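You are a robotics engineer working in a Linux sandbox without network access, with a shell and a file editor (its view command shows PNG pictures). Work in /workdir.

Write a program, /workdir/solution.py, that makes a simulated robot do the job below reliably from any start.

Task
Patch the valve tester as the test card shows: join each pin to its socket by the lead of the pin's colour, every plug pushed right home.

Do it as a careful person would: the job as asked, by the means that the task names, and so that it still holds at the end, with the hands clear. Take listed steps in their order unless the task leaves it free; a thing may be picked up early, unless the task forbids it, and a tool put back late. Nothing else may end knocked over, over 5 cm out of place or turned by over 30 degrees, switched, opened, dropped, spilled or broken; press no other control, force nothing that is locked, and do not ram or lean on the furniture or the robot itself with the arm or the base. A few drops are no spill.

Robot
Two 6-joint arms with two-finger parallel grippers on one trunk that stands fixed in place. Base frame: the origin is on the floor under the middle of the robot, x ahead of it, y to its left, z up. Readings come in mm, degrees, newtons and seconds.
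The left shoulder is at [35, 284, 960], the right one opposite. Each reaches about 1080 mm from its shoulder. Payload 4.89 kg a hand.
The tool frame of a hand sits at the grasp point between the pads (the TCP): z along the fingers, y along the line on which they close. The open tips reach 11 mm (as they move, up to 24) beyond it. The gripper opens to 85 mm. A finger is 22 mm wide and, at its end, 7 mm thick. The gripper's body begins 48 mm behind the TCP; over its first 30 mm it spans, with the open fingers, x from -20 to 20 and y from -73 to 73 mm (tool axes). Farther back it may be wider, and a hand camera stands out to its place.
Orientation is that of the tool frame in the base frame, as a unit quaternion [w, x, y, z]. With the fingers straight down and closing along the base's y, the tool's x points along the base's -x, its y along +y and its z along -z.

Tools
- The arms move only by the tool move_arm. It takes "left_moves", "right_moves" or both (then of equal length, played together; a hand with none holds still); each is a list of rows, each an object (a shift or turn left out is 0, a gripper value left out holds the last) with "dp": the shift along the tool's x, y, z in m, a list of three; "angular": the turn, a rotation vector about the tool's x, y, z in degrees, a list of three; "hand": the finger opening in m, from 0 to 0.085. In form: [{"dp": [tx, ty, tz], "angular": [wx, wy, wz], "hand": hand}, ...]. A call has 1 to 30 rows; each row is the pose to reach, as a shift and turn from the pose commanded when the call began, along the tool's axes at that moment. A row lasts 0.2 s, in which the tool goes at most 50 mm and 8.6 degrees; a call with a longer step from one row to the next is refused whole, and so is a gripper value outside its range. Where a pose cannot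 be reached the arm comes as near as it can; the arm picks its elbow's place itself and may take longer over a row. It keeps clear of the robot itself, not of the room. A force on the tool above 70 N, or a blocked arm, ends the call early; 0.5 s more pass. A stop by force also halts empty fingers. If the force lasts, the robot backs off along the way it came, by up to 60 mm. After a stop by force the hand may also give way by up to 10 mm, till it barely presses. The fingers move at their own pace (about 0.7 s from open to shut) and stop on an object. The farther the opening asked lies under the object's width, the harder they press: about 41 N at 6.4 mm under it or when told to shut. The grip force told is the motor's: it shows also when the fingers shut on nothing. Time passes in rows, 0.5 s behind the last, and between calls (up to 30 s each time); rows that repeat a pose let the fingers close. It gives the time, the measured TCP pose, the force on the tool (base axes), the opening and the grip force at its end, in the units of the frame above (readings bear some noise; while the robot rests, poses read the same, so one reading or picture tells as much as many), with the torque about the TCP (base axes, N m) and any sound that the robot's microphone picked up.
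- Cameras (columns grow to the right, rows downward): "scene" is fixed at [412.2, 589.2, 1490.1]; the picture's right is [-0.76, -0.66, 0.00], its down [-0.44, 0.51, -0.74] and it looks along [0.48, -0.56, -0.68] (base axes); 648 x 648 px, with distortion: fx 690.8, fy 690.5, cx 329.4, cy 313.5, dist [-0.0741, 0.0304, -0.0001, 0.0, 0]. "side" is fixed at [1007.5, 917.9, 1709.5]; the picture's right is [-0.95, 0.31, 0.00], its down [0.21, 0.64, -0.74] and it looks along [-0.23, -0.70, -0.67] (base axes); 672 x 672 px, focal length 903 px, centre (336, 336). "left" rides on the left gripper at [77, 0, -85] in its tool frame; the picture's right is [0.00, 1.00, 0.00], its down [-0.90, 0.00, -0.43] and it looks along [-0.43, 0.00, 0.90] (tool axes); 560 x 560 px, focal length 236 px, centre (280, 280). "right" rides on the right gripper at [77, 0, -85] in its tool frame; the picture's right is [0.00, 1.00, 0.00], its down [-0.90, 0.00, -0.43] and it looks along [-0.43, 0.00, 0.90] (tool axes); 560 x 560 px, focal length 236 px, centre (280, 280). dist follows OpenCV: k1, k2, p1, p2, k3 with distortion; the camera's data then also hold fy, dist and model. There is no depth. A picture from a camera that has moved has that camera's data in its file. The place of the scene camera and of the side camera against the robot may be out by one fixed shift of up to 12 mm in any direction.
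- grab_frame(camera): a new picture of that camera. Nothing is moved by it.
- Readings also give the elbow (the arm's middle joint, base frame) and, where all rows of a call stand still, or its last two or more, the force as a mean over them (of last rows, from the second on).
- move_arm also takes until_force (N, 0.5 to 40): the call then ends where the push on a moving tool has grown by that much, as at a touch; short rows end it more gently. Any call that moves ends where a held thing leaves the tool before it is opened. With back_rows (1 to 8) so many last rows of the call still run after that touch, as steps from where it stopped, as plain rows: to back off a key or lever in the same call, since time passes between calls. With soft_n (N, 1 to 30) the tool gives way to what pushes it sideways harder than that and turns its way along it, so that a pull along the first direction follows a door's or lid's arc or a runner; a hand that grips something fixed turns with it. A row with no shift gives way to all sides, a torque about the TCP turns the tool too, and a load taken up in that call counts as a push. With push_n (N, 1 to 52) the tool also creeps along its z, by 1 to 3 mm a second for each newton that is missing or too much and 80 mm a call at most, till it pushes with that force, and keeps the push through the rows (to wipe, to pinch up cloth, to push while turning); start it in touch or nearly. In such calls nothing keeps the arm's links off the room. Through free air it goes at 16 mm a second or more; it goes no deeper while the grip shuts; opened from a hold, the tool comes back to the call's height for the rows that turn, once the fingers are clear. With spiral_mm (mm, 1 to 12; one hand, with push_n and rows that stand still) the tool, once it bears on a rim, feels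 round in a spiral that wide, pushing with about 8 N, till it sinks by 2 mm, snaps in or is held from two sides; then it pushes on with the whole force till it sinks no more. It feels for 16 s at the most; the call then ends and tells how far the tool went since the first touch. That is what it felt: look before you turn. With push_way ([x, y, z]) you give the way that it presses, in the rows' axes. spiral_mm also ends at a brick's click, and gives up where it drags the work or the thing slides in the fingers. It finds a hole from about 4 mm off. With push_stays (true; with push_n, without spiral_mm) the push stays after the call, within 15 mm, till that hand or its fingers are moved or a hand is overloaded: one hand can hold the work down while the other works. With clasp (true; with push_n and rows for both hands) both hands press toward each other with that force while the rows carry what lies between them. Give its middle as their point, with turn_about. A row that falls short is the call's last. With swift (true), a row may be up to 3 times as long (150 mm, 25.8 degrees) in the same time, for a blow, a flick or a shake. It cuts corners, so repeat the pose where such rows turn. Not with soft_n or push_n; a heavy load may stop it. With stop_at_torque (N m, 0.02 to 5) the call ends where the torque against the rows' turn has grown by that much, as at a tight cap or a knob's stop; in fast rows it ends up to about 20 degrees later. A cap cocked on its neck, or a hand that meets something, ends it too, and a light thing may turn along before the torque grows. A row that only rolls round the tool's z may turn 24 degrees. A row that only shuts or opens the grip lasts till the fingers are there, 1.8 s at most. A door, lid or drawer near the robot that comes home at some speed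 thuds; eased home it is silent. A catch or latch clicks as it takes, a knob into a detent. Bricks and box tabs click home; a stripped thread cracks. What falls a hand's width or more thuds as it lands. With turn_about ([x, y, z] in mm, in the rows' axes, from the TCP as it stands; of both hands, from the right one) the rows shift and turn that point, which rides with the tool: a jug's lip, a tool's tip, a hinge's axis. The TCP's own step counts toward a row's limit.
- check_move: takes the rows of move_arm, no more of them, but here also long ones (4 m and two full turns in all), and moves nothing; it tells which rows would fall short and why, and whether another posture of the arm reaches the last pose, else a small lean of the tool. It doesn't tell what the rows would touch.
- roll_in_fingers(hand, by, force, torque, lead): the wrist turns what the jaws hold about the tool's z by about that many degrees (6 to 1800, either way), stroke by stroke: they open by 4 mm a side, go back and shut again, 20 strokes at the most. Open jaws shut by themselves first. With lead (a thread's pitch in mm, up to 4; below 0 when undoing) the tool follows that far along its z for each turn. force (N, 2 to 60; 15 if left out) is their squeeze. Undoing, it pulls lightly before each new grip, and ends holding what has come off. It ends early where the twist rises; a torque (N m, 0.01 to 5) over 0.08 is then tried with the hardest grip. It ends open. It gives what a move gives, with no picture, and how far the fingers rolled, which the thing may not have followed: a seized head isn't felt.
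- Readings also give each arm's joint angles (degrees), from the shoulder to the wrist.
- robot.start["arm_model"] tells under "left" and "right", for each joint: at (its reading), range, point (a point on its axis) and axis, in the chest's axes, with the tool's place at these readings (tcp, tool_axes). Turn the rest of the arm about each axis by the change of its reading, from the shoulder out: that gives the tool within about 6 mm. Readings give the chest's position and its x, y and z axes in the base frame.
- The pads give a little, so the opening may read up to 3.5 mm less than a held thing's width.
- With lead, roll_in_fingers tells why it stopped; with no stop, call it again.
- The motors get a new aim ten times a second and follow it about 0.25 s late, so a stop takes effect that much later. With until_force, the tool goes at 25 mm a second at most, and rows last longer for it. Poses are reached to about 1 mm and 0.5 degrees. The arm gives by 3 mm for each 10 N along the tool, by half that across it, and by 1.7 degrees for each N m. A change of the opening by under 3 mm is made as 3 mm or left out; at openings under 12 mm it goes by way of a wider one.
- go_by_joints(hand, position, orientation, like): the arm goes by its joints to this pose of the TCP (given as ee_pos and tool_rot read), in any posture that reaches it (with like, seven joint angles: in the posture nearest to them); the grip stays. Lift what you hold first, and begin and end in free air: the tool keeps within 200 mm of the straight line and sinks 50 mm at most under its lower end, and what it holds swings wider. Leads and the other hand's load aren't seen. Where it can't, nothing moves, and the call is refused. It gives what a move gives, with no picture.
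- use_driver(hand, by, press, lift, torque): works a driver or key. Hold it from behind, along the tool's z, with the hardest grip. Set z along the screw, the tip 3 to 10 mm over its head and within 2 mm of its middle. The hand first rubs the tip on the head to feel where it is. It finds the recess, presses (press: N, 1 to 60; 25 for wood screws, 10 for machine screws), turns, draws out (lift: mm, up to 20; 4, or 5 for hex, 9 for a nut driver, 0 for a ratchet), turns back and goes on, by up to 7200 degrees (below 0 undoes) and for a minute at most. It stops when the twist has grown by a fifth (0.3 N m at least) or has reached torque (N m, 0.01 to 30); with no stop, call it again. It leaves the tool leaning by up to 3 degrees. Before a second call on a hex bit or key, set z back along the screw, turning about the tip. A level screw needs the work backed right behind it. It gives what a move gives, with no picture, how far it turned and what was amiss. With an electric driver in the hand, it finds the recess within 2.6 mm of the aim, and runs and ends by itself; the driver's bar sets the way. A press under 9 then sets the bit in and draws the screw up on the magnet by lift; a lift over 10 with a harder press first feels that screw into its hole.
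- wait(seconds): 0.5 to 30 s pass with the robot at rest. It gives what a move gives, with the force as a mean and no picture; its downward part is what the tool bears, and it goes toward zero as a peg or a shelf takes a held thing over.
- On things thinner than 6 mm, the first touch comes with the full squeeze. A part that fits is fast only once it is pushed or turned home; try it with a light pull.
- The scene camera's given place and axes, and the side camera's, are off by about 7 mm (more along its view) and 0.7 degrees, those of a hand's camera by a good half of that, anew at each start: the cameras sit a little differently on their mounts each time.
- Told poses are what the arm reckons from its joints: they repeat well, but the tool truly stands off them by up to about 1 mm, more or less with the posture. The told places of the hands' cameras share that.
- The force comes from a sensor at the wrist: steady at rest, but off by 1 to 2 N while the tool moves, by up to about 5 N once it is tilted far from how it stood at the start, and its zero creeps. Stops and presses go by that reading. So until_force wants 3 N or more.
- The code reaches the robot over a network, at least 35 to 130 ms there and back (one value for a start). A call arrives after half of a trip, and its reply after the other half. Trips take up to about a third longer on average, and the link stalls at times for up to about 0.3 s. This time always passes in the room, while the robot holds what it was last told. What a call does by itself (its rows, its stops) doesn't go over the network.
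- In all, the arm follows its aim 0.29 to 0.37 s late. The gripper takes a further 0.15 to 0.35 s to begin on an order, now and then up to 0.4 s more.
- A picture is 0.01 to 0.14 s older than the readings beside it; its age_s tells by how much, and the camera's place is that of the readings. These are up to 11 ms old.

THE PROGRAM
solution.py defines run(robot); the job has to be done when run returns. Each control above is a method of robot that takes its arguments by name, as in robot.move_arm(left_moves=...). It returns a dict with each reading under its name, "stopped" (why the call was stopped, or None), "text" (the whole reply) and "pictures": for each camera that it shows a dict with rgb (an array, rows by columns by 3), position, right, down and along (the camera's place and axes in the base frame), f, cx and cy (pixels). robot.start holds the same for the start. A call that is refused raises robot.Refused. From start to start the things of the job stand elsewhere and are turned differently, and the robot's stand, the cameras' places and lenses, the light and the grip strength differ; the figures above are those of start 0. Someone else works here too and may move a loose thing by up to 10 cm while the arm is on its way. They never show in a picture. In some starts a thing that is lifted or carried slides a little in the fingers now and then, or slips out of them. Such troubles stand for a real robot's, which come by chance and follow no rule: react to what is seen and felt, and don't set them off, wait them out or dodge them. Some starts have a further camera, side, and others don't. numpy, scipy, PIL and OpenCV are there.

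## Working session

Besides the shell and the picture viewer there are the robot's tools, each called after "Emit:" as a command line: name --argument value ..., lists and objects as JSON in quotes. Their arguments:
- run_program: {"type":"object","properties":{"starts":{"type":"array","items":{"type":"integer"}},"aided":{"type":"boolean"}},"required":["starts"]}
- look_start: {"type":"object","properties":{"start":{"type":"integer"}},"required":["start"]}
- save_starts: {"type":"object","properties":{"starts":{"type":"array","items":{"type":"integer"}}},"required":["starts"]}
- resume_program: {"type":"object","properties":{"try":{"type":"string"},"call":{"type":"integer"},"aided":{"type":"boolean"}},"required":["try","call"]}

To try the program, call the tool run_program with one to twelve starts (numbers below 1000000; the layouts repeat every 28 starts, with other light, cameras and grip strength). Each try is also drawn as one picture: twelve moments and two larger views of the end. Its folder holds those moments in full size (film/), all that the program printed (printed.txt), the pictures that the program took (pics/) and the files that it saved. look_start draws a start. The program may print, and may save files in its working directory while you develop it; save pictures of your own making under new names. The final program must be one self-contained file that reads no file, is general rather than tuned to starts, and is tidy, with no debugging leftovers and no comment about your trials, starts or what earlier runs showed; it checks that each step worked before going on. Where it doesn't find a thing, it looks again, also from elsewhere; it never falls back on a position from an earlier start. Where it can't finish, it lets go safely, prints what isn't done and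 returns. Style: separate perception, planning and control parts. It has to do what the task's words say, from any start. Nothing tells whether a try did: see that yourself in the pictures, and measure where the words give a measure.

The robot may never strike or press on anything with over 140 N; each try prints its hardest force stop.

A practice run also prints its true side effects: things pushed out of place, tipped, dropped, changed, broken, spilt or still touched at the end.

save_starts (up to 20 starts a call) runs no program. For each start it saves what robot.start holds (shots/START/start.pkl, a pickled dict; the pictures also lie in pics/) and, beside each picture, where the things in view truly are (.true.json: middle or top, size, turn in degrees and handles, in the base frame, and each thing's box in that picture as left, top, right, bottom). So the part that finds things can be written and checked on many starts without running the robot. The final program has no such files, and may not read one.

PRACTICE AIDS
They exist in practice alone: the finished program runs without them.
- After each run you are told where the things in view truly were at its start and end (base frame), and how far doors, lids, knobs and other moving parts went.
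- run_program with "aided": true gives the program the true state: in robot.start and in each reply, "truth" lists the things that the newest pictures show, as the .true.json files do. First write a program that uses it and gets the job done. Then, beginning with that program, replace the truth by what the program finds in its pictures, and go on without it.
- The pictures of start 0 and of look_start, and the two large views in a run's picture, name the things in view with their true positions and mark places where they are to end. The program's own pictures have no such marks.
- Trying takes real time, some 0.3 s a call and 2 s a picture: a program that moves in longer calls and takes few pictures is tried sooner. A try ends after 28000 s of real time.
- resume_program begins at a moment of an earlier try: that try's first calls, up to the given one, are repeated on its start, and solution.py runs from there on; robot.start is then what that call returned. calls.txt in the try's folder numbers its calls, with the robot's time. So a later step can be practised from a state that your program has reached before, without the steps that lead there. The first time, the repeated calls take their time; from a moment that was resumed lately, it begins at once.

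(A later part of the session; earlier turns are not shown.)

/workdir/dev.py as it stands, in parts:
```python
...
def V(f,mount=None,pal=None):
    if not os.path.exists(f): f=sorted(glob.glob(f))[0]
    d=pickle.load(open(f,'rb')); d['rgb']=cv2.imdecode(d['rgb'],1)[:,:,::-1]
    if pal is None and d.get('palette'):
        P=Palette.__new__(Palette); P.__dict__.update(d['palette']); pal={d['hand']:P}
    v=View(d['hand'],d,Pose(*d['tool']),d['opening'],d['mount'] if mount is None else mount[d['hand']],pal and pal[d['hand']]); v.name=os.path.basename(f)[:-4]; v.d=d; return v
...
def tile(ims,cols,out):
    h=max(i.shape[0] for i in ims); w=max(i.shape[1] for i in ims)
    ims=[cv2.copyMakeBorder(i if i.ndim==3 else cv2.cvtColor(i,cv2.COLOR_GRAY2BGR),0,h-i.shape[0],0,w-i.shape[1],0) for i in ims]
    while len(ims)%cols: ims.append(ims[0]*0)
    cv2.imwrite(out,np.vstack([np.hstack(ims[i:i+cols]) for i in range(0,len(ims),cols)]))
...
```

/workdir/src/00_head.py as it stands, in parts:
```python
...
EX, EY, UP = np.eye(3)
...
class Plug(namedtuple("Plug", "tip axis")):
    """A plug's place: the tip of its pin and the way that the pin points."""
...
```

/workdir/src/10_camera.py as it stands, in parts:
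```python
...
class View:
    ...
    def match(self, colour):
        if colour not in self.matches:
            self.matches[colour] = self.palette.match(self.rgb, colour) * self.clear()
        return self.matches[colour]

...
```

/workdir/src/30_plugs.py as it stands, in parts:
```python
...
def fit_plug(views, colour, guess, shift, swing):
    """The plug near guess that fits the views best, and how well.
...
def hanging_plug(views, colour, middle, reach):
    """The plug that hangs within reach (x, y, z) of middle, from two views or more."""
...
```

```bash
cd /workdir && cat runs/006_start0/log.txt | cut -c1-260; cat dev.py show.py
```

```text
   [1] survey t=1.7 real=1 n=5  R [ 600.6 -320.2 1020.3] e=0.7/0.2 F=[0.3 0.3 0.5] o=85.3  
   [2] survey t=4.7 real=3 n=11  L [739.6 -39.9 979.3] e=0.8/0.1 F=[-0.5  0.  -0.2] o=85.3  
   [3] snap s001_left_survey
   [4] survey t=6.9 real=6 n=4  L [827.3 -20.  896.6] e=0.7/0.2 F=[-0.1 -0.6  0.1] o=85.3  
   [5] snap s002_left_survey
   [6] survey t=9.7 real=8 n=10  L [788.3   2.4 880.7] e=1.4/0.3 F=[ 1.2 -0.6  0.8] o=85.3  
   [7] snap s003_left_survey
   [8] survey t=13.3 real=11 n=14  L [790.7 -32.5 882.1] e=0.8/0.4 F=[ 0.4  0.1 -0.6] o=85.3  
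   [9] snap s004_left_survey
   [10] survey t=15.7 real=14 n=8  L [776.7 -20.5 859. ] e=0.2/0.2 F=[ 1.2 -1.9  0.9] o=85.3  
   [11] snap s005_left_survey
   [12] survey t=17.4 real=15 n=5  L [786.1  51.4 980.9] e=0.6/0.4 F=[ 1.8 -0.9  0.1] o=85.3  
   [13] snap s006_left_survey
   [14] look_over_bench t=20.6 real=18 n=12  L [735.8 251.6 891.1] e=0.5/0.6 F=[-0.6 -0.9 -0.2] o=85.3  
   [15] snap s007_left_look_over_bench
   [16] look_over_bench t=22.2 real=19 n=4  L [865.7 252.8 889.2] e=2.0/0.6 F=[-0.3 -0.6 -0.2] o=85.3  
   [17] snap s008_left_look_over_bench
   [18] survey t=25.2 real=22 n=10  L [ 599.8  319.6 1018.9] e=1.2/0.5 F=[ 0.4 -0.3 -0.1] o=85.3  
   [19] survey t=28.3 real=23 n=12  R [826.6 -19.7 896.2] e=0.8/0.2 F=[-0.5  0.2  0.3] o=85.3  
   [20] snap s009_right_survey
   [21] survey t=31.1 real=26 n=10  R [788.6 -45.1 879.6] e=0.9/0.3 F=[ 0.4  1.2 -0.7] o=85.3  
   [22] snap s010_right_survey
   [23] survey t=34.6 real=28 n=14  R [791.   -7.3 882.5] e=0.7/0.2 F=[0.9 0.5 1. ] o=85.3  
   [24] snap s011_right_survey
   [25] survey t=37.0 real=30 n=8  R [776.3 -20.5 859.4] e=0.8/0.2 F=[1.9 0.8 0.5] o=85.3  
   [26] snap s012_right_survey
   [27] survey t=38.8 real=32 n=5  R [786.1 -88.5 980.6] e=0.6/0.4 F=[ 2.6  0.7 -0.3] o=85.3  
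   [28] snap s013_right_survey
   [29] look_over_bench t=42.0 real=34 n=12  R [ 735.1 -287.9  891.4] e=1.0/0.3 F=[0.6 0.8 0.6] o=85.3  
   [30] snap s014_right_look_over_bench
   [31] look_over_bench t=43.5 real=35 n=4  R [ 866.1 -288.4  891.3] e=0.5/0.1 F=[0.4 1.2 0.4] o=85.3  
   [32] snap s015_right_look_over_bench
   [33] survey t=46.5 real=37 n=10  R [ 600.4 -320.  1019.6] e=0.6/0.3 F=[0.5 0.6 0. ] o=85.3  
calibrated [792.7 -17.7 782.6] -6.43 {left: [-0.8 -1.  -3.3  0.4  0.3 -0.1], right: [-1.9 -4.  -0.2  0.1  0.  -0. ]} [15, 15, 16, 15, 15, 17, 15, 16, 16] 0.51
room [1006.9 -103.9  847.8] 0.43 652.00 -592.00
leads {red: [[0.90, [ 848.9 -251.7  746.1], 0.68], [0.87, [ 882.7 -251.9  746.1], 0.70]], yellow: [[0.85, [ 731.9 -260.6  746.1], 0.84], [0.75, [ 699.8 -251.3  746.1], 0.82]], green: [[0.94, [807.9 262.1 746.1], 0.27], [0.89, [773.9 262.  746.1], 0.22]], blue:
order [blue, purple, yellow, grey, brown, red, orange, green, white]
===== blue
pick blue Plug(mid [ 944.3 -294.3  746.1] ax [-0.04  1.   -0.  ]) [[20.   0.8 -0. ], -87.67] 0.04
   [34] pick_up t=58.7 real=53 n=15  R [ 943.9 -296.7  826.3] e=1.9/0.4 F=[-0.9  0.9 -0.7] o=26.5  
   [35] snap s016_right_pick_up_blue
pick blue Plug(mid [ 943.8 -292.8  746.1] ax [-0.05  1.   -0.  ]) [[19.7 -3.2  0. ], -99.24] 0.00
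   [36] pick_up t=60.1 real=55 n=2  R [ 943.  -296.8  784.4] e=1.0/0.3 F=[ 0.2  0.  -0.6] o=26.5  
   [37] settle t=61.0 real=55 n=1  R [ 943.3 -296.6  783.2] e=0.3/0.2 F=[-0.5  1.   0.3] o=26.5  
   [38] pick_up t=62.7 real=56 n=5 {'until_force': 4} R [ 943.3 -296.5  767.2] e=0.3/0.2 F=[-0.2 -0.2 -0.2] o=26.5  
   [39] pick_up t=64.2 real=58 n=1  R [ 943.1 -296.5  767.7] e=0.5/0.2 F=[-0.4  0.7  1.1] o=11.6  
   [40] pick_up t=66.1 real=61 n=6  R [ 943.9 -296.7  826.8] e=1.0/0.3 F=[-0.4  0.4 -0.5] o=11.6  
   [41] lift t=70.0 real=66 n=15  R [ 903.7 -296.6 1066. ] e=0.3/0.4 F=[-0.3  0.6 -0.7] o=11.6  
   [42] lift t=77.2 real=78 n=30  R [ 719.5  227.8 1004.8] e=1.6/0.3 F=[ 0.3  0.6 -0.2] o=11.6  
   [43] lift t=78.1 real=80 n=1  R [717.4 234.2 999.3] e=1.3/0.2 F=[0.5 0.5 0.1] o=11.6  
   [44] take_hanging t=80.4 real=83 n=8  L [732.7 346.6 897.7] e=1.1/0.3 F=[ 0.5 -0.9  0.4] o=45.2  
   [45] snap s017_left_take_hanging_blue
   [46] take_hanging t=81.5 real=84 n=2  L [683.4 296.4 896.9] e=0.3/0.3 F=[ 0.3 -0.5  0.5] o=45.2  
   [47] snap s018_left_take_hanging_blue
hanging Plug(mid [781.4 301.5 795.3] ax [-0.03  0.   -1.  ]) 0.89 expected [756.4 273.1 819.2] held Plug(mid [726.7 243.5 982.1] ax [-0.5  -0.5  -0.71])
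   [48] take_hanging t=83.6 real=88 n=5  L [760.  324.8 849.5] e=0.3/0.3 F=[-0.5 -0.7  0.8] o=45.2  
   [49] snap s019_left_take_hanging_blue
refit Plug(mid [780.7 301.7 795.6] ax [-0.02 -0.01 -1.  ]) 0.88 [[Plug(mid [781.9 301.1 795.5] ax [ 0.01 -0.04 -1.  ]), 0.88], [Plug(mid [780.3 302.1 795.4] ax [-0.05  0.02 -1.  ]), 0.96], [Plug(mid [781.3 300.9 795.1] ax [ 0.03 -0.05 -1.  ]), 0.91]]
   [50] take_hanging t=85.3 real=90 n=4  L [776.4 307.  812. ] e=0.5/0.3 F=[ 0.7 -0.2  0.7] o=45.2  
   [51] snap s020_left_take_hanging_blue
   [52] take_hanging t=87.1 real=93 n=1  L [776.3 307.  812. ] e=0.1/0.0 F=[ 0.8 -0.3  0.9] o=12.2  
grip left Plug(mid [ 3.7  0.  17.4] ax [ 0.57 -0.    0.82])
   [53] snap s021_left_take_hanging_blue
   [54] snap s022_scene_take_hanging_blue.jpg
   truth []
swing margin 50.65
   [55] let_hang t=91.3 real=101 n=16  L [ 782.8  295.1 1000.9] e=1.2/0.6 F=[ 0.7 -1.   0.3] o=12.2 R [731.8 248.3 845.5] e=0.7/0.3 F=[ 0.9 -0.1 -1.2] o=11.6  
   [56] snap s023_scene_let_hang_blue.jpg
   truth []
   [57] let_hang t=92.8 real=104 n=1  R [731.7 248.4 845.4] e=0.2/0.0 F=[ 0.6  0.  -1.1] o=45.2  
   [58] let_hang t=94.3 real=106 n=4  R [707.1 222.6 894. ] e=0.9/0.2 F=[ 0.4  0.8 -0.6] o=45.2  
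   [59] take_hanging t=95.2 real=107 n=1  R [732.7 199.6 897.6] e=0.5/0.2 F=[ 0.5  0.1 -1.2] o=45.2  
   [60] snap s024_right_take_hanging_blue
   [61] take_hanging t=96.4 real=109 n=2  R [683.5 249.2 897.8] e=0.4/0.4 F=[ 0.8  0.7 -0.3] o=45.2  
   [62] snap s025_right_take_hanging_blue
hanging Plug(mid [741.7 243.9 801.7] ax [ 0.11  0.2  -0.97]) 0.94 expected [756.  272.5 820.3] held Plug(mid [793.8 295.3 986.7] ax [ 0.64  0.37 -0.67])
   [63] take_hanging t=98.3 real=112 n=4  R [713.4 211.6 847.1] e=0.8/0.1 F=[ 0.4  0.8 -0.5] o=45.2  
   [64] snap s026_right_take_hanging_blue
refit Plug(mid [741.8 243.9 801.7] ax [ 0.12  0.21 -0.97]) 0.94 [[Plug(mid [741.8 244.  801.1] ax [ 0.11  0.23 -0.97]), 0.96], [Plug(mid [742.7 244.3 801.5] ax [ 0.17  0.21 -0.96]), 0.98], [Plug(mid [742.5 244.1 801.7] ax [ 0.14  0.19 -0.97]), 0.97]]
   [65] take_hanging t=100.1 real=114 n=4  R [734.5 235.8 816.9] e=0.7/0.2 F=[ 0.6  0.8 -1.2] o=45.2  
   [66] settle t=100.9 real=114 n=1  R [734.5 235.7 816.5] e=0.5/0.1 F=[ 0.7  0.8 -1.4] o=45.2  
   [67] snap s027_right_take_hanging_blue
   [68] take_hanging t=103.1 real=117 n=1  R [735.2 236.2 816.3] e=0.9/0.1 F=[ 0.2  1.3 -1.1] o=12.2  
grip right Plug(mid [ 4.1  0.  17.3] ax [ 0.57 -0.    0.82])
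   [69] snap s028_right_take_hanging_blue
   [70] snap s029_scene_take_hanging_blue.jpg
   truth []
ways {left: [[0.08, 55.00], [0.08, -15.00]], right: [[0.08, -55.00], [0.08, 15.00]]} left
pair margin 65.73
   [71] connect t=108.5 real=127 n=22  L [ 763.2  -42.9 1000. ] e=1.7/0.3 F=[ 0.9 -0.9  0.8] o=12.2 R [ 658.3 -135.1  989. ] e=2.0/0.4 F=[ 2.   0.5 -0.7] o=12.2  
   [72] snap s030_left_connect_blue
   [73] snap s031_right_connect_blue
   [74] snap s032_scene_connect_blue.jpg
   truth []
   [75] connect t=111.6 real=133 n=11  L [818.6 -49.5 850.7] e=0.4/0.3 F=[ 0.9 -1.   1.4] o=12.2 R [ 702.  -139.7  875.4] e=1.1/0.5 F=[ 1.5  0.8 -0.2] o=12.2  
   [76] snap s033_left_plug_in_blue
   [77] plug_in t=113.9 real=138 n=10 {'until_force': 4} L [822.6 -49.4 839.9] e=5.5/0.4 F=[ 2.8 -1.2 -1.4] o=12.2 STOP stopped in row 8 (left hand): the force on the tool changed by as much as was asked; the commanded pose now lies on the row's line 
touch at -6.44
   [78] plug_in t=120.7 real=149 n=3 {'push_n': 30, 'spiral_mm': 4} L [824.7 -48.4 829.6] e=10.6/2.8 F=[-2.1  1.9  3.3] o=12.2 STOP stopped in row 3 (left hand): it sank and bears again, or is held from two sides; the commanded pose is now the measured one [th
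pushed to -16.42 True [-0.1  0.3 -0.1]
   [79] snap s034_left_plug_in_blue
   [80] plug_in t=122.1 real=151 n=1  L [825.4 -48.  828.5] e=1.4/0.2 F=[ 0.5 -1.3  1.4] o=22.8  
   [81] plug_in t=125.0 real=153 n=11  L [743.4  35.5 922.2] e=0.3/0.0 F=[ 1.1 -1.3  0.6] o=22.8  
   [82] snap s035_scene_connect_blue.jpg
   truth []
   [83] connect t=128.3 real=157 n=13  L [ 599.8  320.2 1019.1] e=0.9/0.3 F=[ 0.2 -0.7  0.2] o=22.8  
   [84] connect t=131.6 real=162 n=13  R [764.8 -50.7 830.9] e=0.6/0.2 F=[1.5 0.6 0.1] o=12.2  
   [85] snap s036_right_plug_in_blue
   [86] plug_in t=133.8 real=166 n=10 {'until_force': 4} R [768.1 -50.2 824.4] e=9.4/0.2 F=[ 2.6  1.1 -0.1] o=12.2 STOP stopped in row 7 (right hand): the force on the tool changed by as much as was asked; the commanded pose now lies on the row's lin 
touch at -2.67
   [87] plug_in t=138.4 real=176 n=3 {'push_n': 30, 'spiral_mm': 4} R [772.5 -50.5 808.4] e=16.6/2.1 F=[1.5 0.3 3.1] o=12.2 STOP stopped in row 3 (right hand): it sank and bears again, or is held from two sides; the commanded pose is now the measured one [the 
pushed to -18.94 True [ 1.4 -0.9  0.5]
   [88] snap s037_right_plug_in_blue
   [89] plug_in t=139.8 real=177 n=1  R [773.  -49.8 807.8] e=1.0/0.4 F=[2.5 1.  0. ] o=22.8  
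   [90] plug_in t=142.7 real=179 n=11  R [648.3 -58.3 891.2] e=0.7/0.0 F=[ 1.4  0.2 -0.2] o=22.8  
   [91] connect t=145.4 real=181 n=10  R [ 599.3 -320.7 1019.3] e=1.2/0.2 F=[1.4 0.5 0.3] o=22.8  
   [92] snap s038_scene_connect_blue.jpg
   truth []
===== purple
pick purple Plug(mid [989.5 213.6 746.1] ax [ 0.03 -1.    0.  ]) [[-31.1  -7.5   0. ], 103.48] 0.12
   [93] pick_up t=149.9 real=184 n=18  L [988.2 219.5 827.5] e=0.3/0.2 F=[-0.4 -0.5  0.9] o=25.5  
   [94] snap s039_left_pick_up_purple
pick purple Plug(mid [989.5 213.9 746.1] ax [-0.01 -1.   -0.  ]) [[-31.4  -6.3   0. ], 101.37] 0.14
   [95] pick_up t=151.2 real=185 n=2  L [988.  219.6 783.4] e=0.3/0.1 F=[ 0.4 -0.3  0.8] o=25.5  
   [96] pick_up t=153.3 real=186 n=7 {'until_force': 4} L [988.  219.9 767.2] e=0.4/0.2 F=[-0.3 -1.   1.1] o=25.5  
   [97] pick_up t=154.8 real=188 n=1  L [987.8 219.9 767.3] e=0.2/0.5 F=[-0.7 -0.5  1.1] o=11.6  
   [98] pick_up t=156.7 real=190 n=6  L [989.  219.1 826.6] e=1.1/0.2 F=[ 0.5 -0.3  0.5] o=11.6  
   [99] lift t=160.7 real=196 n=15  L [ 948.6  220.  1066.4] e=1.2/0.4 F=[ 0.  -1.   0.1] o=11.6  
   [100] lift t=165.6 real=203 n=21  L [ 779.9  309.7 1011. ] e=1.5/0.4 F=[ 0.8 -0.6  0.7] o=11.6  
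   [101] lift t=167.3 real=205 n=5  L [ 749.3  325.5 1002.8] e=0.3/0.4 F=[ 0.1 -0.8 -0.1] o=11.6  
   [102] take_hanging t=171.7 real=210 n=18  R [734.3 200.4 898.4] e=0.4/0.2 F=[ 0.5  0.5 -0.5] o=44.9  
   [103] snap s040_right_take_hanging_purple
   [104] take_hanging t=172.9 real=212 n=2  R [684.5 250.1 898.5] e=0.5/0.2 F=[ 0.7  0.6 -0.8] o=44.9  
   [105] snap s041_right_take_hanging_purple
hanging Plug(mid [778.2 244.5 799.9] ax [ 0.01  0.07 -1.  ]) 0.92 expected [757.3 273.1 820.3] held Plug(mid [758.7 316.7 985.4] ax [ 0.03  0.73 -0.69])
   [106] take_hanging t=175.0 real=215 n=5  R [754.1 216.9 851.3] e=0.9/0.3 F=[-0.2  0.5 -0.8] o=44.9  
   [107] snap s042_right_take_hanging_purple
refit Plug(mid [776.1 243.7 801.2] ax [ 0.    0.08 -1.  ]) 0.84 [[Plug(mid [778.1 244.7 800.6] ax [ 0.03  0.11 -0.99]), 0.92], [Plug(mid [777.  243.9 800.7] ax [ 0.04  0.07 -1.  ]), 0.94], [Plug(mid [776.1 244.8 800.7] ax [ 0.02  0.11 -0.99]), 0.95]]
   [108] take_hanging t=176.8 real=217 n=4  R [771.  237.5 817.2] e=0.4/0.1 F=[ 0.8  1.  -1.1] o=44.9  
   [109] snap s043_right_take_hanging_purple
   [110] take_hanging t=178.3 real=219 n=1  R [770.8 237.5 817. ] e=0.3/0.1 F=[ 0.7  1.  -1. ] o=12.2  
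grip right Plug(mid [ 3.4  0.  17.4] ax [ 0.57 -0.    0.82])
   [111] snap s044_right_take_hanging_purple
   [112] snap s045_scene_take_hanging_purple.jpg
   truth []
swing margin 4.76
   [113] let_hang t=182.5 real=228 n=16  L [730.6 299.5 843.1] e=0.4/0.4 F=[ 0.4 -1.5  0.3] o=11.6 R [ 783.6  250.3 1000.5] e=0.2/0.3 F=[ 1.3  0.2 -0.6] o=12.2  
   [114] snap s046_scene_let_hang_purple.jpg
   truth []
   [115] let_hang t=184.1 real=231 n=1  L [730.5 299.6 843.2] e=0.2/0.1 F=[ 0.6 -1.3  0.6] o=45.2  
   [116] let_hang t=185.8 real=233 n=5  L [707.1 324.  892.8] e=0.9/0.4 F=[ 1.  -0.6  0.4] o=45.2  
   [117] take_hanging t=186.7 real=234 n=1  L [733.5 346.1 897.7] e=0.3/0.3 F=[ 0.4 -1.1  0.6] o=45.2  
   [118] snap s047_left_take_hanging_purple
   [119] take_hanging t=188.0 real=236 n=2  L [684.2 296.1 898. ] e=0.6/0.3 F=[ 0.4 -0.3  0.5] o=45.2  
   [120] snap s048_left_take_hanging_purple
hanging Plug(mid [736.5 299.2 807. ] ax [ 0.26 -0.08 -0.96]) 0.93 expected [757.  273.4 820.1] held Plug(mid [794.7 250.5 986.8] ax [ 0.63 -0.38 -0.67])
   [121] take_hanging t=189.9 real=238 n=4  L [701.5 327.  851.9] e=1.1/0.1 F=[ 0.8 -1.   0.9] o=45.2  
   [122] snap s049_left_take_hanging_purple
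refit Plug(mid [735.9 299.4 808. ] ax [ 0.25 -0.06 -0.97]) 0.92 [[Plug(mid [736.7 298.7 806.5] ax [ 0.25 -0.09 -0.96]), 0.96], [Plug(mid [737.4 298.8 806.9] ax [ 0.25 -0.06 -0.97]), 0.92], [Plug(mid [735.9 299.4 808.3] ax [ 0.28 -0.09 -0.96]), 0.95]]
   [123] take_hanging t=191.6 real=240 n=4  L [727.2 305.2 821.8] e=1.0/0.1 F=[ 1.  -1.2  1.4] o=45.2  
   [124] settle t=192.5 real=240 n=1  L [727.1 305.1 823.3] e=0.6/0.1 F=[ 0.8 -1.   1. ] o=45.2  
   [125] snap s050_left_take_hanging_purple
   [126] take_hanging t=194.0 real=242 n=1  L [727.1 305.3 823.1] e=0.3/0.4 F=[ 0.9 -1.4  1.1] o=12.2  
grip left Plug(mid [ 4.3  0.  17.9] ax [ 0.58 -0.    0.82])
   [127] snap s051_left_take_hanging_purple
   [128] snap s052_scene_take_hanging_purple.jpg
   truth []
ways {left: [[0.08, 55.00], [0.08, -15.00]], right: [[2.55, 15.00], [0.20, 0.00]]} left
pair margin 66.61
   [129] connect t=200.4 real=253 n=27  L [ 768.6   -9.2 1002. ] e=0.6/0.4 F=[ 0.5 -0.4  0.5] o=12.2 R [ 664.4 -102.2  988.2] e=1.0/0.5 F=[ 1.5  1.1 -0.5] o=11.9  
   [130] snap s053_left_connect_purple
   [131] snap s054_right_connect_purple
   [132] snap s055_scene_connect_purple.jpg
   truth []
   [133] connect t=203.7 real=261 n=12  L [822.8 -14.1 851.8] e=1.4/0.2 F=[ 0.7 -0.9  1.4] o=12.2 R [ 705.7 -106.   875.5] e=1.5/0.3 F=[ 1.8  0.4 -0.4] o=11.9  
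   [134] settle t=204.6 real=262 n=1  L [822.6 -15.5 851.5] e=0.2/0.2 F=[ 0.8 -1.4  1.1] o=12.2  
   [135] snap s056_left_plug_in_purple
   [136] plug_in t=206.8 real=267 n=10 {'until_force': 4} L [825.8 -16.2 842.3] e=7.3/0.2 F=[ 2.2 -1.8  0.3] o=12.2 STOP stopped in row 8 (left hand): the force on the tool changed by as much as was asked; the commanded pose now lies on the row's line 
touch at -4.77
   [137] plug_in t=210.4 real=274 n=3 {'push_n': 30, 'spiral_mm': 4} L [830.7 -16.5 831.2] e=12.1/1.1 F=[-0.5 -0.6  3.6] o=12.2 STOP stopped in row 3 (left hand): it sank and bears again, or is held from two sides; the commanded pose is now the measured one [t
pushed to -16.84 True [0.3 0.8 0.1]
   [138] snap s057_left_plug_in_purple
   [139] plug_in t=211.7 real=276 n=1  L [830.8 -16.7 830.3] e=0.9/0.0 F=[ 0.9 -0.6  1. ] o=22.8  
   [140] plug_in t=214.6 real=279 n=11  L [753.4  65.4 928.6] e=0.9/0.0 F=[ 0.8 -1.4  0.1] o=22.8  
   [141] snap s058_scene_connect_purple.jpg
   truth []
   [142] connect t=217.8 real=282 n=12  L [ 600.1  319.8 1021.2] e=1.2/0.3 F=[-0.1 -1.5  0.3] o=22.8  
   [143] connect t=220.1 real=286 n=8  R [759.9 -84.6 830.5] e=0.5/0.2 F=[ 1.8  0.7 -0.2] o=11.9  
   [144] snap s059_right_plug_in_purple
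   [145] plug_in t=222.1 real=290 n=10 {'until_force': 4} R [763.1 -83.8 825.1] e=10.8/0.3 F=[ 2.2  0.9 -0.2] o=11.9 STOP stopped in row 7 (right hand): the force on the tool changed by as much as was asked; the commanded pose now lies on the row's lin 
touch at -1.27
   [146] plug_in t=225.5 real=296 n=3 {'push_n': 30, 'spiral_mm': 4} R [769.  -84.5 809.2] e=17.0/1.6 F=[0.6 0.7 2.7] o=11.9 STOP stopped in row 3 (right hand): it sank and bears again, or is held from two sides; the commanded pose is now the measured one [the
pushed to -18.03 True [ 2.3 -1.   0.8]
   [147] snap s060_right_plug_in_purple
   [148] plug_in t=226.8 real=298 n=1  R [769.8 -83.8 808.5] e=1.3/0.5 F=[ 1.6  0.6 -0.1] o=22.8  
   [149] plug_in t=229.7 real=300 n=11  R [645.4 -93.3 892.1] e=1.2/0.0 F=[ 2.1  0.3 -0.4] o=22.8  
   [150] connect t=232.1 real=301 n=8  R [ 599.6 -321.3 1019.3] e=1.5/0.4 F=[0.7 0.1 0.4] o=22.8  
   [151] snap s061_scene_connect_purple.jpg
   truth []
import glob,pickle,time,os,sys,json,re
exec(''.join(open(f).read() for f in sorted(glob.glob('/workdir/src/[0-9]*.py'))))
np.set_printoptions(precision=1, suppress=True, linewidth=200)
def V(f,mount=None,pal=None):
    if not os.path.exists(f): f=sorted(glob.glob(f))[0]
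    d=pickle.load(open(f,'rb')); d['rgb']=cv2.imdecode(d['rgb'],1)[:,:,::-1]
    if pal is None and d.get('palette'):
        P=Palette.__new__(Palette); P.__dict__.update(d['palette']); pal={d['hand']:P}
    v=View(d['hand'],d,Pose(*d['tool']),d['opening'],d['mount'] if mount is None else mount[d['hand']],pal and pal[d['hand']]); v.name=os.path.basename(f)[:-4]; v.d=d; return v
def bgr(a): return np.ascontiguousarray(np.clip(a,0,255).astype(np.uint8)[:,:,::-1])
def tile(ims,cols,out):
    h=max(i.shape[0] for i in ims); w=max(i.shape[1] for i in ims)
    ims=[cv2.copyMakeBorder(i if i.ndim==3 else cv2.cvtColor(i,cv2.COLOR_GRAY2BGR),0,h-i.shape[0],0,w-i.shape[1],0) for i in ims]
    while len(ims)%cols: ims.append(ims[0]*0)
    cv2.imwrite(out,np.vstack([np.hstack(ims[i:i+cols]) for i in range(0,len(ims),cols)]))
def calib(run):
    o,y,m=pickle.load(open(run+'/calib.pkl','rb'))[:3]; return Tester(o,y),m
def draw(im,v,plug,col=(0,255,255),k=1,off=(0,0)):
    side=unit(np.cross(plug.axis,plug.middle-v.position))
    pts=[plug.at(s)+side*t for s,t in [(0,0),(17.5,0),(17.5,6),(47.5,6),(47.5,-6),(17.5,-6),(17.5,0)]]
    cv2.polylines(im,[np.round(((v.project(np.array(pts))-off+0.5)*k-0.5)*16).astype(np.int32)],False,col,1,cv2.LINE_AA,4)
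def truth(s):
    out={}
    for f in glob.glob(f'/workdir/shots/{s%28}/pics/*.true.json'):
        for t in json.load(open(f))['things']:
            if t['name'].endswith('plug'): out[tuple(t['centre'])]=t
    return list(out.values())
from dev import *
out,cols,size=sys.argv[1],int(sys.argv[2]),int(sys.argv[3]); ims=[]
for f in sys.argv[4:]:
    im=bgr(V(f).rgb) if f.endswith('pkl') else cv2.imread(f)
    im=cv2.resize(im,(size,size),interpolation=cv2.INTER_CUBIC if size>im.shape[0] else cv2.INTER_AREA)
    cv2.putText(im,f.split('start')[-1][:-4],(4,14),0,0.45,(255,255,255),1); ims.append(im)
tile(ims,cols,out)
```

```bash
cd /workdir && grep -v "survey\|look_over" runs/006_start25/log.txt | cut -c1-330; echo; tail -25 runs/006_start5/log.txt | cut -c1-200; ls runs/006_start0 | head -20; R=runs/006_start0; python show.py v/a.jpg 3 520 $R/s022* $R/s023* $R/s032* $R/s035* $R/s038* $R/s061*
```

```text
calibrated [821.4  -8.7 781.9] -2.98 {left: [ 4.1 -5.5 -6.5 -0.2  0.2  0. ], right: [ 0.3  1.1  7.   0.4 -0.  -0.3]} [14, 15, 17, 15, 15, 17, 15, 16, 16] 0.47
room [1054.5   26.7  840.1] 0.39 652.00 -592.00
leads {red: [[0.88, [ 878.7 -242.   745.4], 0.60], [0.87, [ 844.8 -241.4  745.4], 0.63]], yellow: [[0.87, [ 719.2 -172.1  745.4], 0.83], [0.86, [ 686.  -165.6  745.4], 0.71]], green: [[0.97, [689.5 207.8 745.4], 0.11], [0.90, [723.5 206.7 745.4], 0.36]], blue: [[0.86, [1014.  -243.1  745.4], 0.42], [0.86, [1045.4 -239.2  745.4],
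order [blue, purple, yellow, grey, brown, red, orange, green, white]
===== blue
pick blue Plug(mid [1014.  -243.1  745.4] ax [-0.13  0.99  0.  ]) [[31.4 -8.9  0. ], -92.80] 0.13
   [34] pick_up t=61.3 real=56 n=16  R [1010.2 -248.4  829. ] e=0.4/0.4 F=[-1.  -0.3 -0.6] o=26.3  
   [35] snap s016_right_pick_up_blue
pick blue Plug(mid [1013.6 -244.   745.4] ax [-0.15  0.99 -0.  ]) [[31.6 -8.2  0. ], -91.54] 0.00
   [36] pick_up t=63.6 real=59 n=1  R [1002.  -281.3  843.1] e=1.3/0.4 F=[-0.9  1.3 -0.9] o=26.3  
   [37] snap s017_right_pick_up_blue
pick blue Plug(mid [1014.1 -242.9  745.4] ax [-0.13  0.99 -0.  ]) [[31.5 -8.6  0. ], -92.30] 0.02
   [38] pick_up t=66.8 real=63 n=4  R [1010.7 -247.8  785.8] e=1.2/0.2 F=[-0.7  1.   0. ] o=26.3  
   [39] settle t=67.7 real=64 n=1  R [1011.  -249.1  784.6] e=0.9/0.2 F=[-1.4  0.7 -0.6] o=26.3  
   [40] settle t=68.7 real=64 n=1  R [1009.7 -248.1  784.3] e=1.0/0.3 F=[-0.3  1.8 -0.4] o=26.3  
   [41] pick_up t=70.4 real=65 n=5 {'until_force': 4} R [1011.2 -249.1  769.4] e=1.1/0.3 F=[-1.1  0.6 -0.1] o=26.3  
   [42] pick_up t=71.9 real=66 n=1  R [1011.2 -249.   769.6] e=0.2/0.0 F=[-0.6  0.6  0.8] o=11.5  
   [43] pick_up t=74.5 real=71 n=9  R [1001.3 -279.2  843.7] e=1.0/0.1 F=[-0.8  1.4 -1.2] o=11.5  
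   [44] lift t=78.5 real=78 n=15  R [ 962.1 -279.2 1070.5] e=1.0/0.3 F=[-0.2  0.9 -1.2] o=11.5  
   [45] lift t=85.7 real=91 n=30  R [ 770.9  194.5 1017.8] e=3.2/0.5 F=[-0.2 -0.5 -0.2] o=11.5  
   [46] lift t=87.0 real=93 n=3  R [ 760.2  227.4 1005.9] e=0.4/0.3 F=[-0.2 -0.4 -0.5] o=11.5  
   [47] take_hanging t=89.4 real=96 n=8  L [746.8 355.6 898.1] e=0.5/0.3 F=[-1.  -0.5 -0.8] o=45.4  
   [48] snap s018_left_take_hanging_blue
   [49] take_hanging t=90.7 real=99 n=2  L [697.3 305.9 897.8] e=0.2/0.2 F=[-1.2  0.  -0.5] o=45.4  
   [50] snap s019_left_take_hanging_blue
hanging Plug(mid [746.7 332.8 824.9] ax [ 0.09 -0.19 -0.98]) 0.55 expected [770.1 282.6 819.8] held Plug(mid [771.7 238.4 986.3] ax [ 0.02 -0.74 -0.67])
   [51] take_hanging t=92.6 real=102 n=4  L [719.  365.1 871.3] e=0.3/0.3 F=[-1.7 -0.3 -0.2] o=45.4  
   [52] snap s020_left_take_hanging_blue
refit Plug(mid [746.2 333.2 825.8] ax [ 0.14 -0.19 -0.97]) 0.23 [[Plug(mid [747.8 331.9 827.3] ax [ 0.15 -0.32 -0.94]), 0.66], [Plug(mid [753.2 331.8 822.7] ax [ 0.34 -0.17 -0.93]), 0.80], [Plug(mid [743.4 329.9 827. ] ax [ 0.12 -0.21 -0.97]), 0.00]]
   [53] take_hanging t=94.5 real=105 n=4  L [739.4 340.8 840.5] e=0.4/0.4 F=[-1.3 -0.3 -0.2] o=45.4  
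   [54] snap s021_left_take_hanging_blue
   [55] take_hanging t=96.2 real=106 n=1  L [739.4 341.1 840.1] e=0.5/0.3 F=[-1.2 -0.7 -0.7] o=0.0  
Traceback (most recent call last):
  File "solution.py", line 1466, in run
    for c in order[:2]: job.patch(c)
                        ~~~~~~~~~^^^
  File "solution.py", line 1459, in _patch2
    TAG[0]='_'+c; self.arms._grips=self.grips; note('=====',c); return _patch(self,c)
                                                                       ~~~~~~^^^^^^^^
  File "solution.py", line 1402, in patch
    self.take_hanging(OTHER[first], colour)
    ~~~~~~~~~~~~~~~~~^^^^^^^^^^^^^^^^^^^^^^
  File "solution.py", line 1300, in take_hanging
    raise Setback("the fingers missed the hanging plug")
<run_path>.Setback: the fingers missed the hanging plug

   [56] snap s022_scene_run_blue.jpg
   truth []
   [57] snap s023_left_run_blue
   [58] snap s024_right_run_blue

   [1] survey t=1.5 real=1 n=4  R [ 599.8 -319.4 1020.8] e=1.0/0.1 F=[-0.3 -0.9 -1. ] o=85.3  
   [2] survey t=4.3 real=3 n=10  L [739.4 -39.5 979.6] e=0.9/0.1 F=[-0.2  0.6  0.8] o=85.3  
   [3] snap s001_left_survey
Traceback (most recent call last):
  File "solution.py", line 1464, in run
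    job.survey()
    ~~~~~~~~~~^^
  File "solution.py", line 1187, in survey
    panel.append(self.view_from(hand, looking(middle, *place)))
                 ~~~~~~~~~~~~~~^^^^^^^^^^^^^^^^^^^^^^^^^^^^^^^
  File "solution.py", line 1166, in view_from
    self.travel({hand: pose}, **options)
    ~~~~~~~~~~~^^^^^^^^^^^^^^^^^^^^^^^^^
  File "solution.py", line 1151, in travel
    stages = self.plan.route(self.arms.poses(), goals, widths, hanging)
  File "solution.py", line 914, in route
    raise Setback("there is no free way for the arms")
<run_path>.Setback: there is no free way for the arms

   [4] snap s002_scene_run.jpg
   truth []
   [5] snap s003_left_run
   [6] snap s004_right_run
calls.txt
film
film.png
log.txt
pics
printed.txt
s001_left_survey.pkl
s002_left_survey.pkl
s003_left_survey.pkl
s004_left_survey.pkl
s005_left_survey.pkl
s006_left_survey.pkl
s007_left_look_over_bench.pkl
s008_left_look_over_bench.pkl
s009_right_survey.pkl
s010_right_survey.pkl
s011_right_survey.pkl
s012_right_survey.pkl
s013_right_survey.pkl
s014_right_look_over_bench.pkl
```

View /workdir/v/a.jpg

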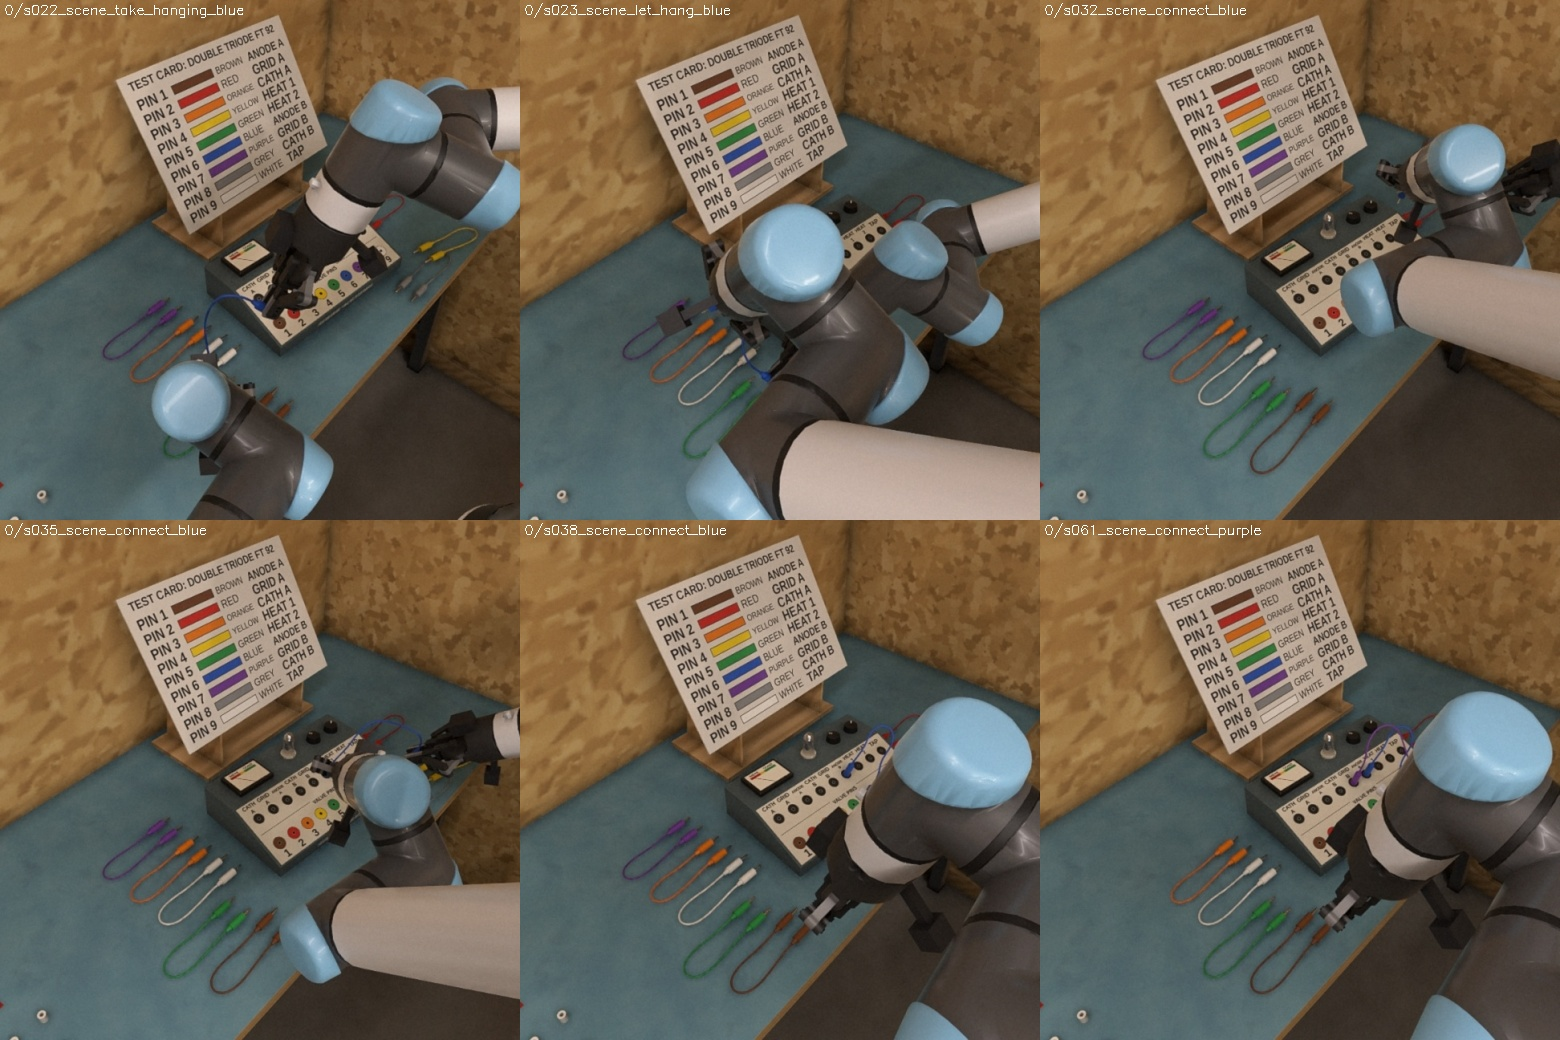

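```bash
cd /workdir && R=runs/006_start25; python show.py v/a.jpg 3 520 $R/s018* $R/s019* $R/s020* $R/s021* $R/s022* $R/s023*
```

```text
(no output)
```

View /workdir/v/a.jpg

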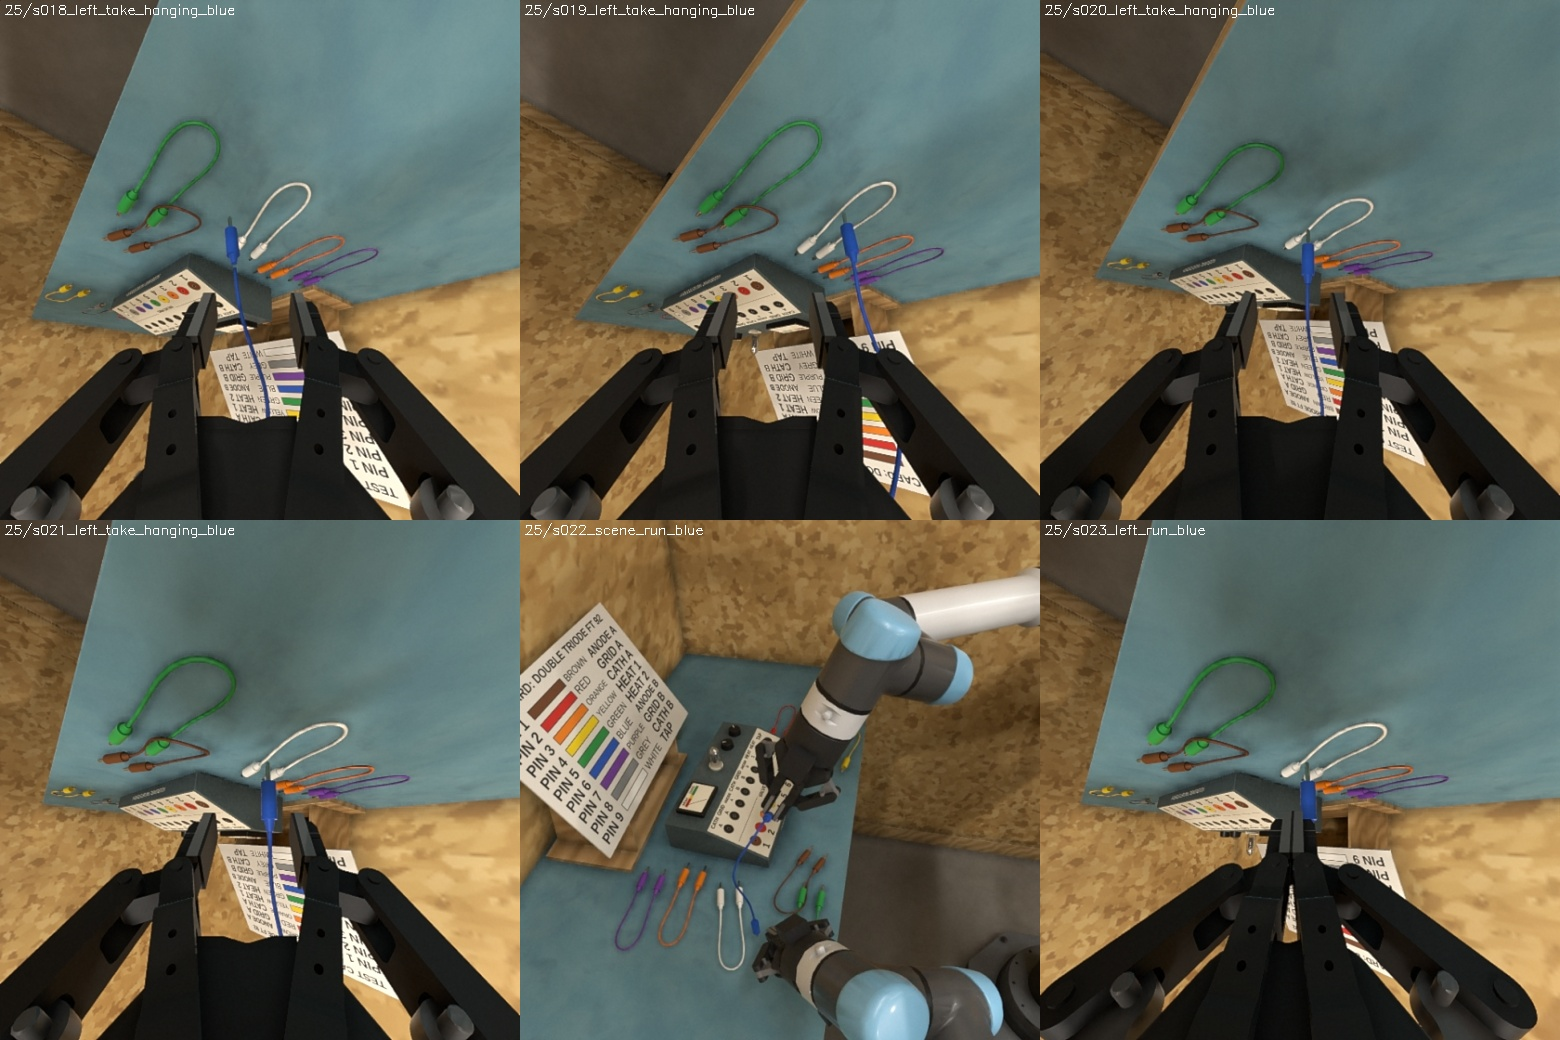

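```bash
cd /workdir && cat > t10.py <<'E'
from dev import *
R='runs/006_start25/'
vs=[V(R+f's0{n}*') for n in (18,19,20,21,23)]
print([v.d['time'] for v in vs],[v.picture.get('age_s') for v in vs])
for idx in [(0,1),(1,2),(0,2),(2,3),(1,3),(0,3),(1,4),(0,1,2,3,4)]:
    print(idx,hanging_plug([vs[i] for i in idx],'blue',np.array([770.,300,810]),(70,70,55)))
for v in vs:
    print(fit_plug([v],'blue',Plug(np.array([770.,322,765]),-UP),(10,10,10),(8,8)))
tile([(v.match('blue')*255).astype(np.uint8) for v in vs[:3]],3,'v/a.jpg')
E
python t10.py
```

```text
[89.4, 90.7, 92.6, 94.5, 96.2] [0.105, 0.11, 0.098, 0.117, 0.103]
(0, 1) (Plug(tip=array([749.6, 326.9, 793.2]), axis=array([ 0.1, -0.2, -1. ])), 0.5462261865958917)
(1, 2) (Plug(tip=array([770.7, 322.3, 776.4]), axis=array([ 0., -0., -1.])), 0.831813223970433)
(0, 2) (None, 0.0)
(2, 3) (Plug(tip=array([780.3, 310.8, 770.4]), axis=array([ 0. , -0.1, -1. ])), 0.9351144162765529)
(1, 3) (Plug(tip=array([780.5, 311.1, 775.5]), axis=array([ 0.3, -0.3, -0.9])), 0.7461390529114631)
(0, 3) (None, 0.0)
(1, 4) (Plug(tip=array([780.7, 310.7, 775.6]), axis=array([ 0.3, -0.4, -0.9])), 0.6085389126178429)
(0, 1, 2, 3, 4) (None, 0.0)
(Plug(tip=array([767.7, 296.3, 771.2]), axis=array([-0. , -0.1, -1. ])), 0.9911137037237897)
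(Plug(tip=array([781.5, 318.6, 771.4]), axis=array([ 0., -0., -1.])), 0.9878778778430487)
(Plug(tip=array([776.5, 314.5, 772.2]), axis=array([-0. , -0.1, -1. ])), 0.9647352594744275)
(Plug(tip=array([778.4, 312.5, 770.3]), axis=array([-0., -0., -1.])), 0.9799560026990041)
(Plug(tip=array([788.7, 301.9, 769.8]), axis=array([ 0.2, -0.3, -0.9])), 0.7401307838520518)
```

```bash
cd /workdir && R=runs/006_start0; python show.py v/a.jpg 4 480 $R/s053* $R/s054* $R/s056* $R/s057* $R/s059* $R/s060* $R/s050* $R/s051*
```

```text
(no output)
```

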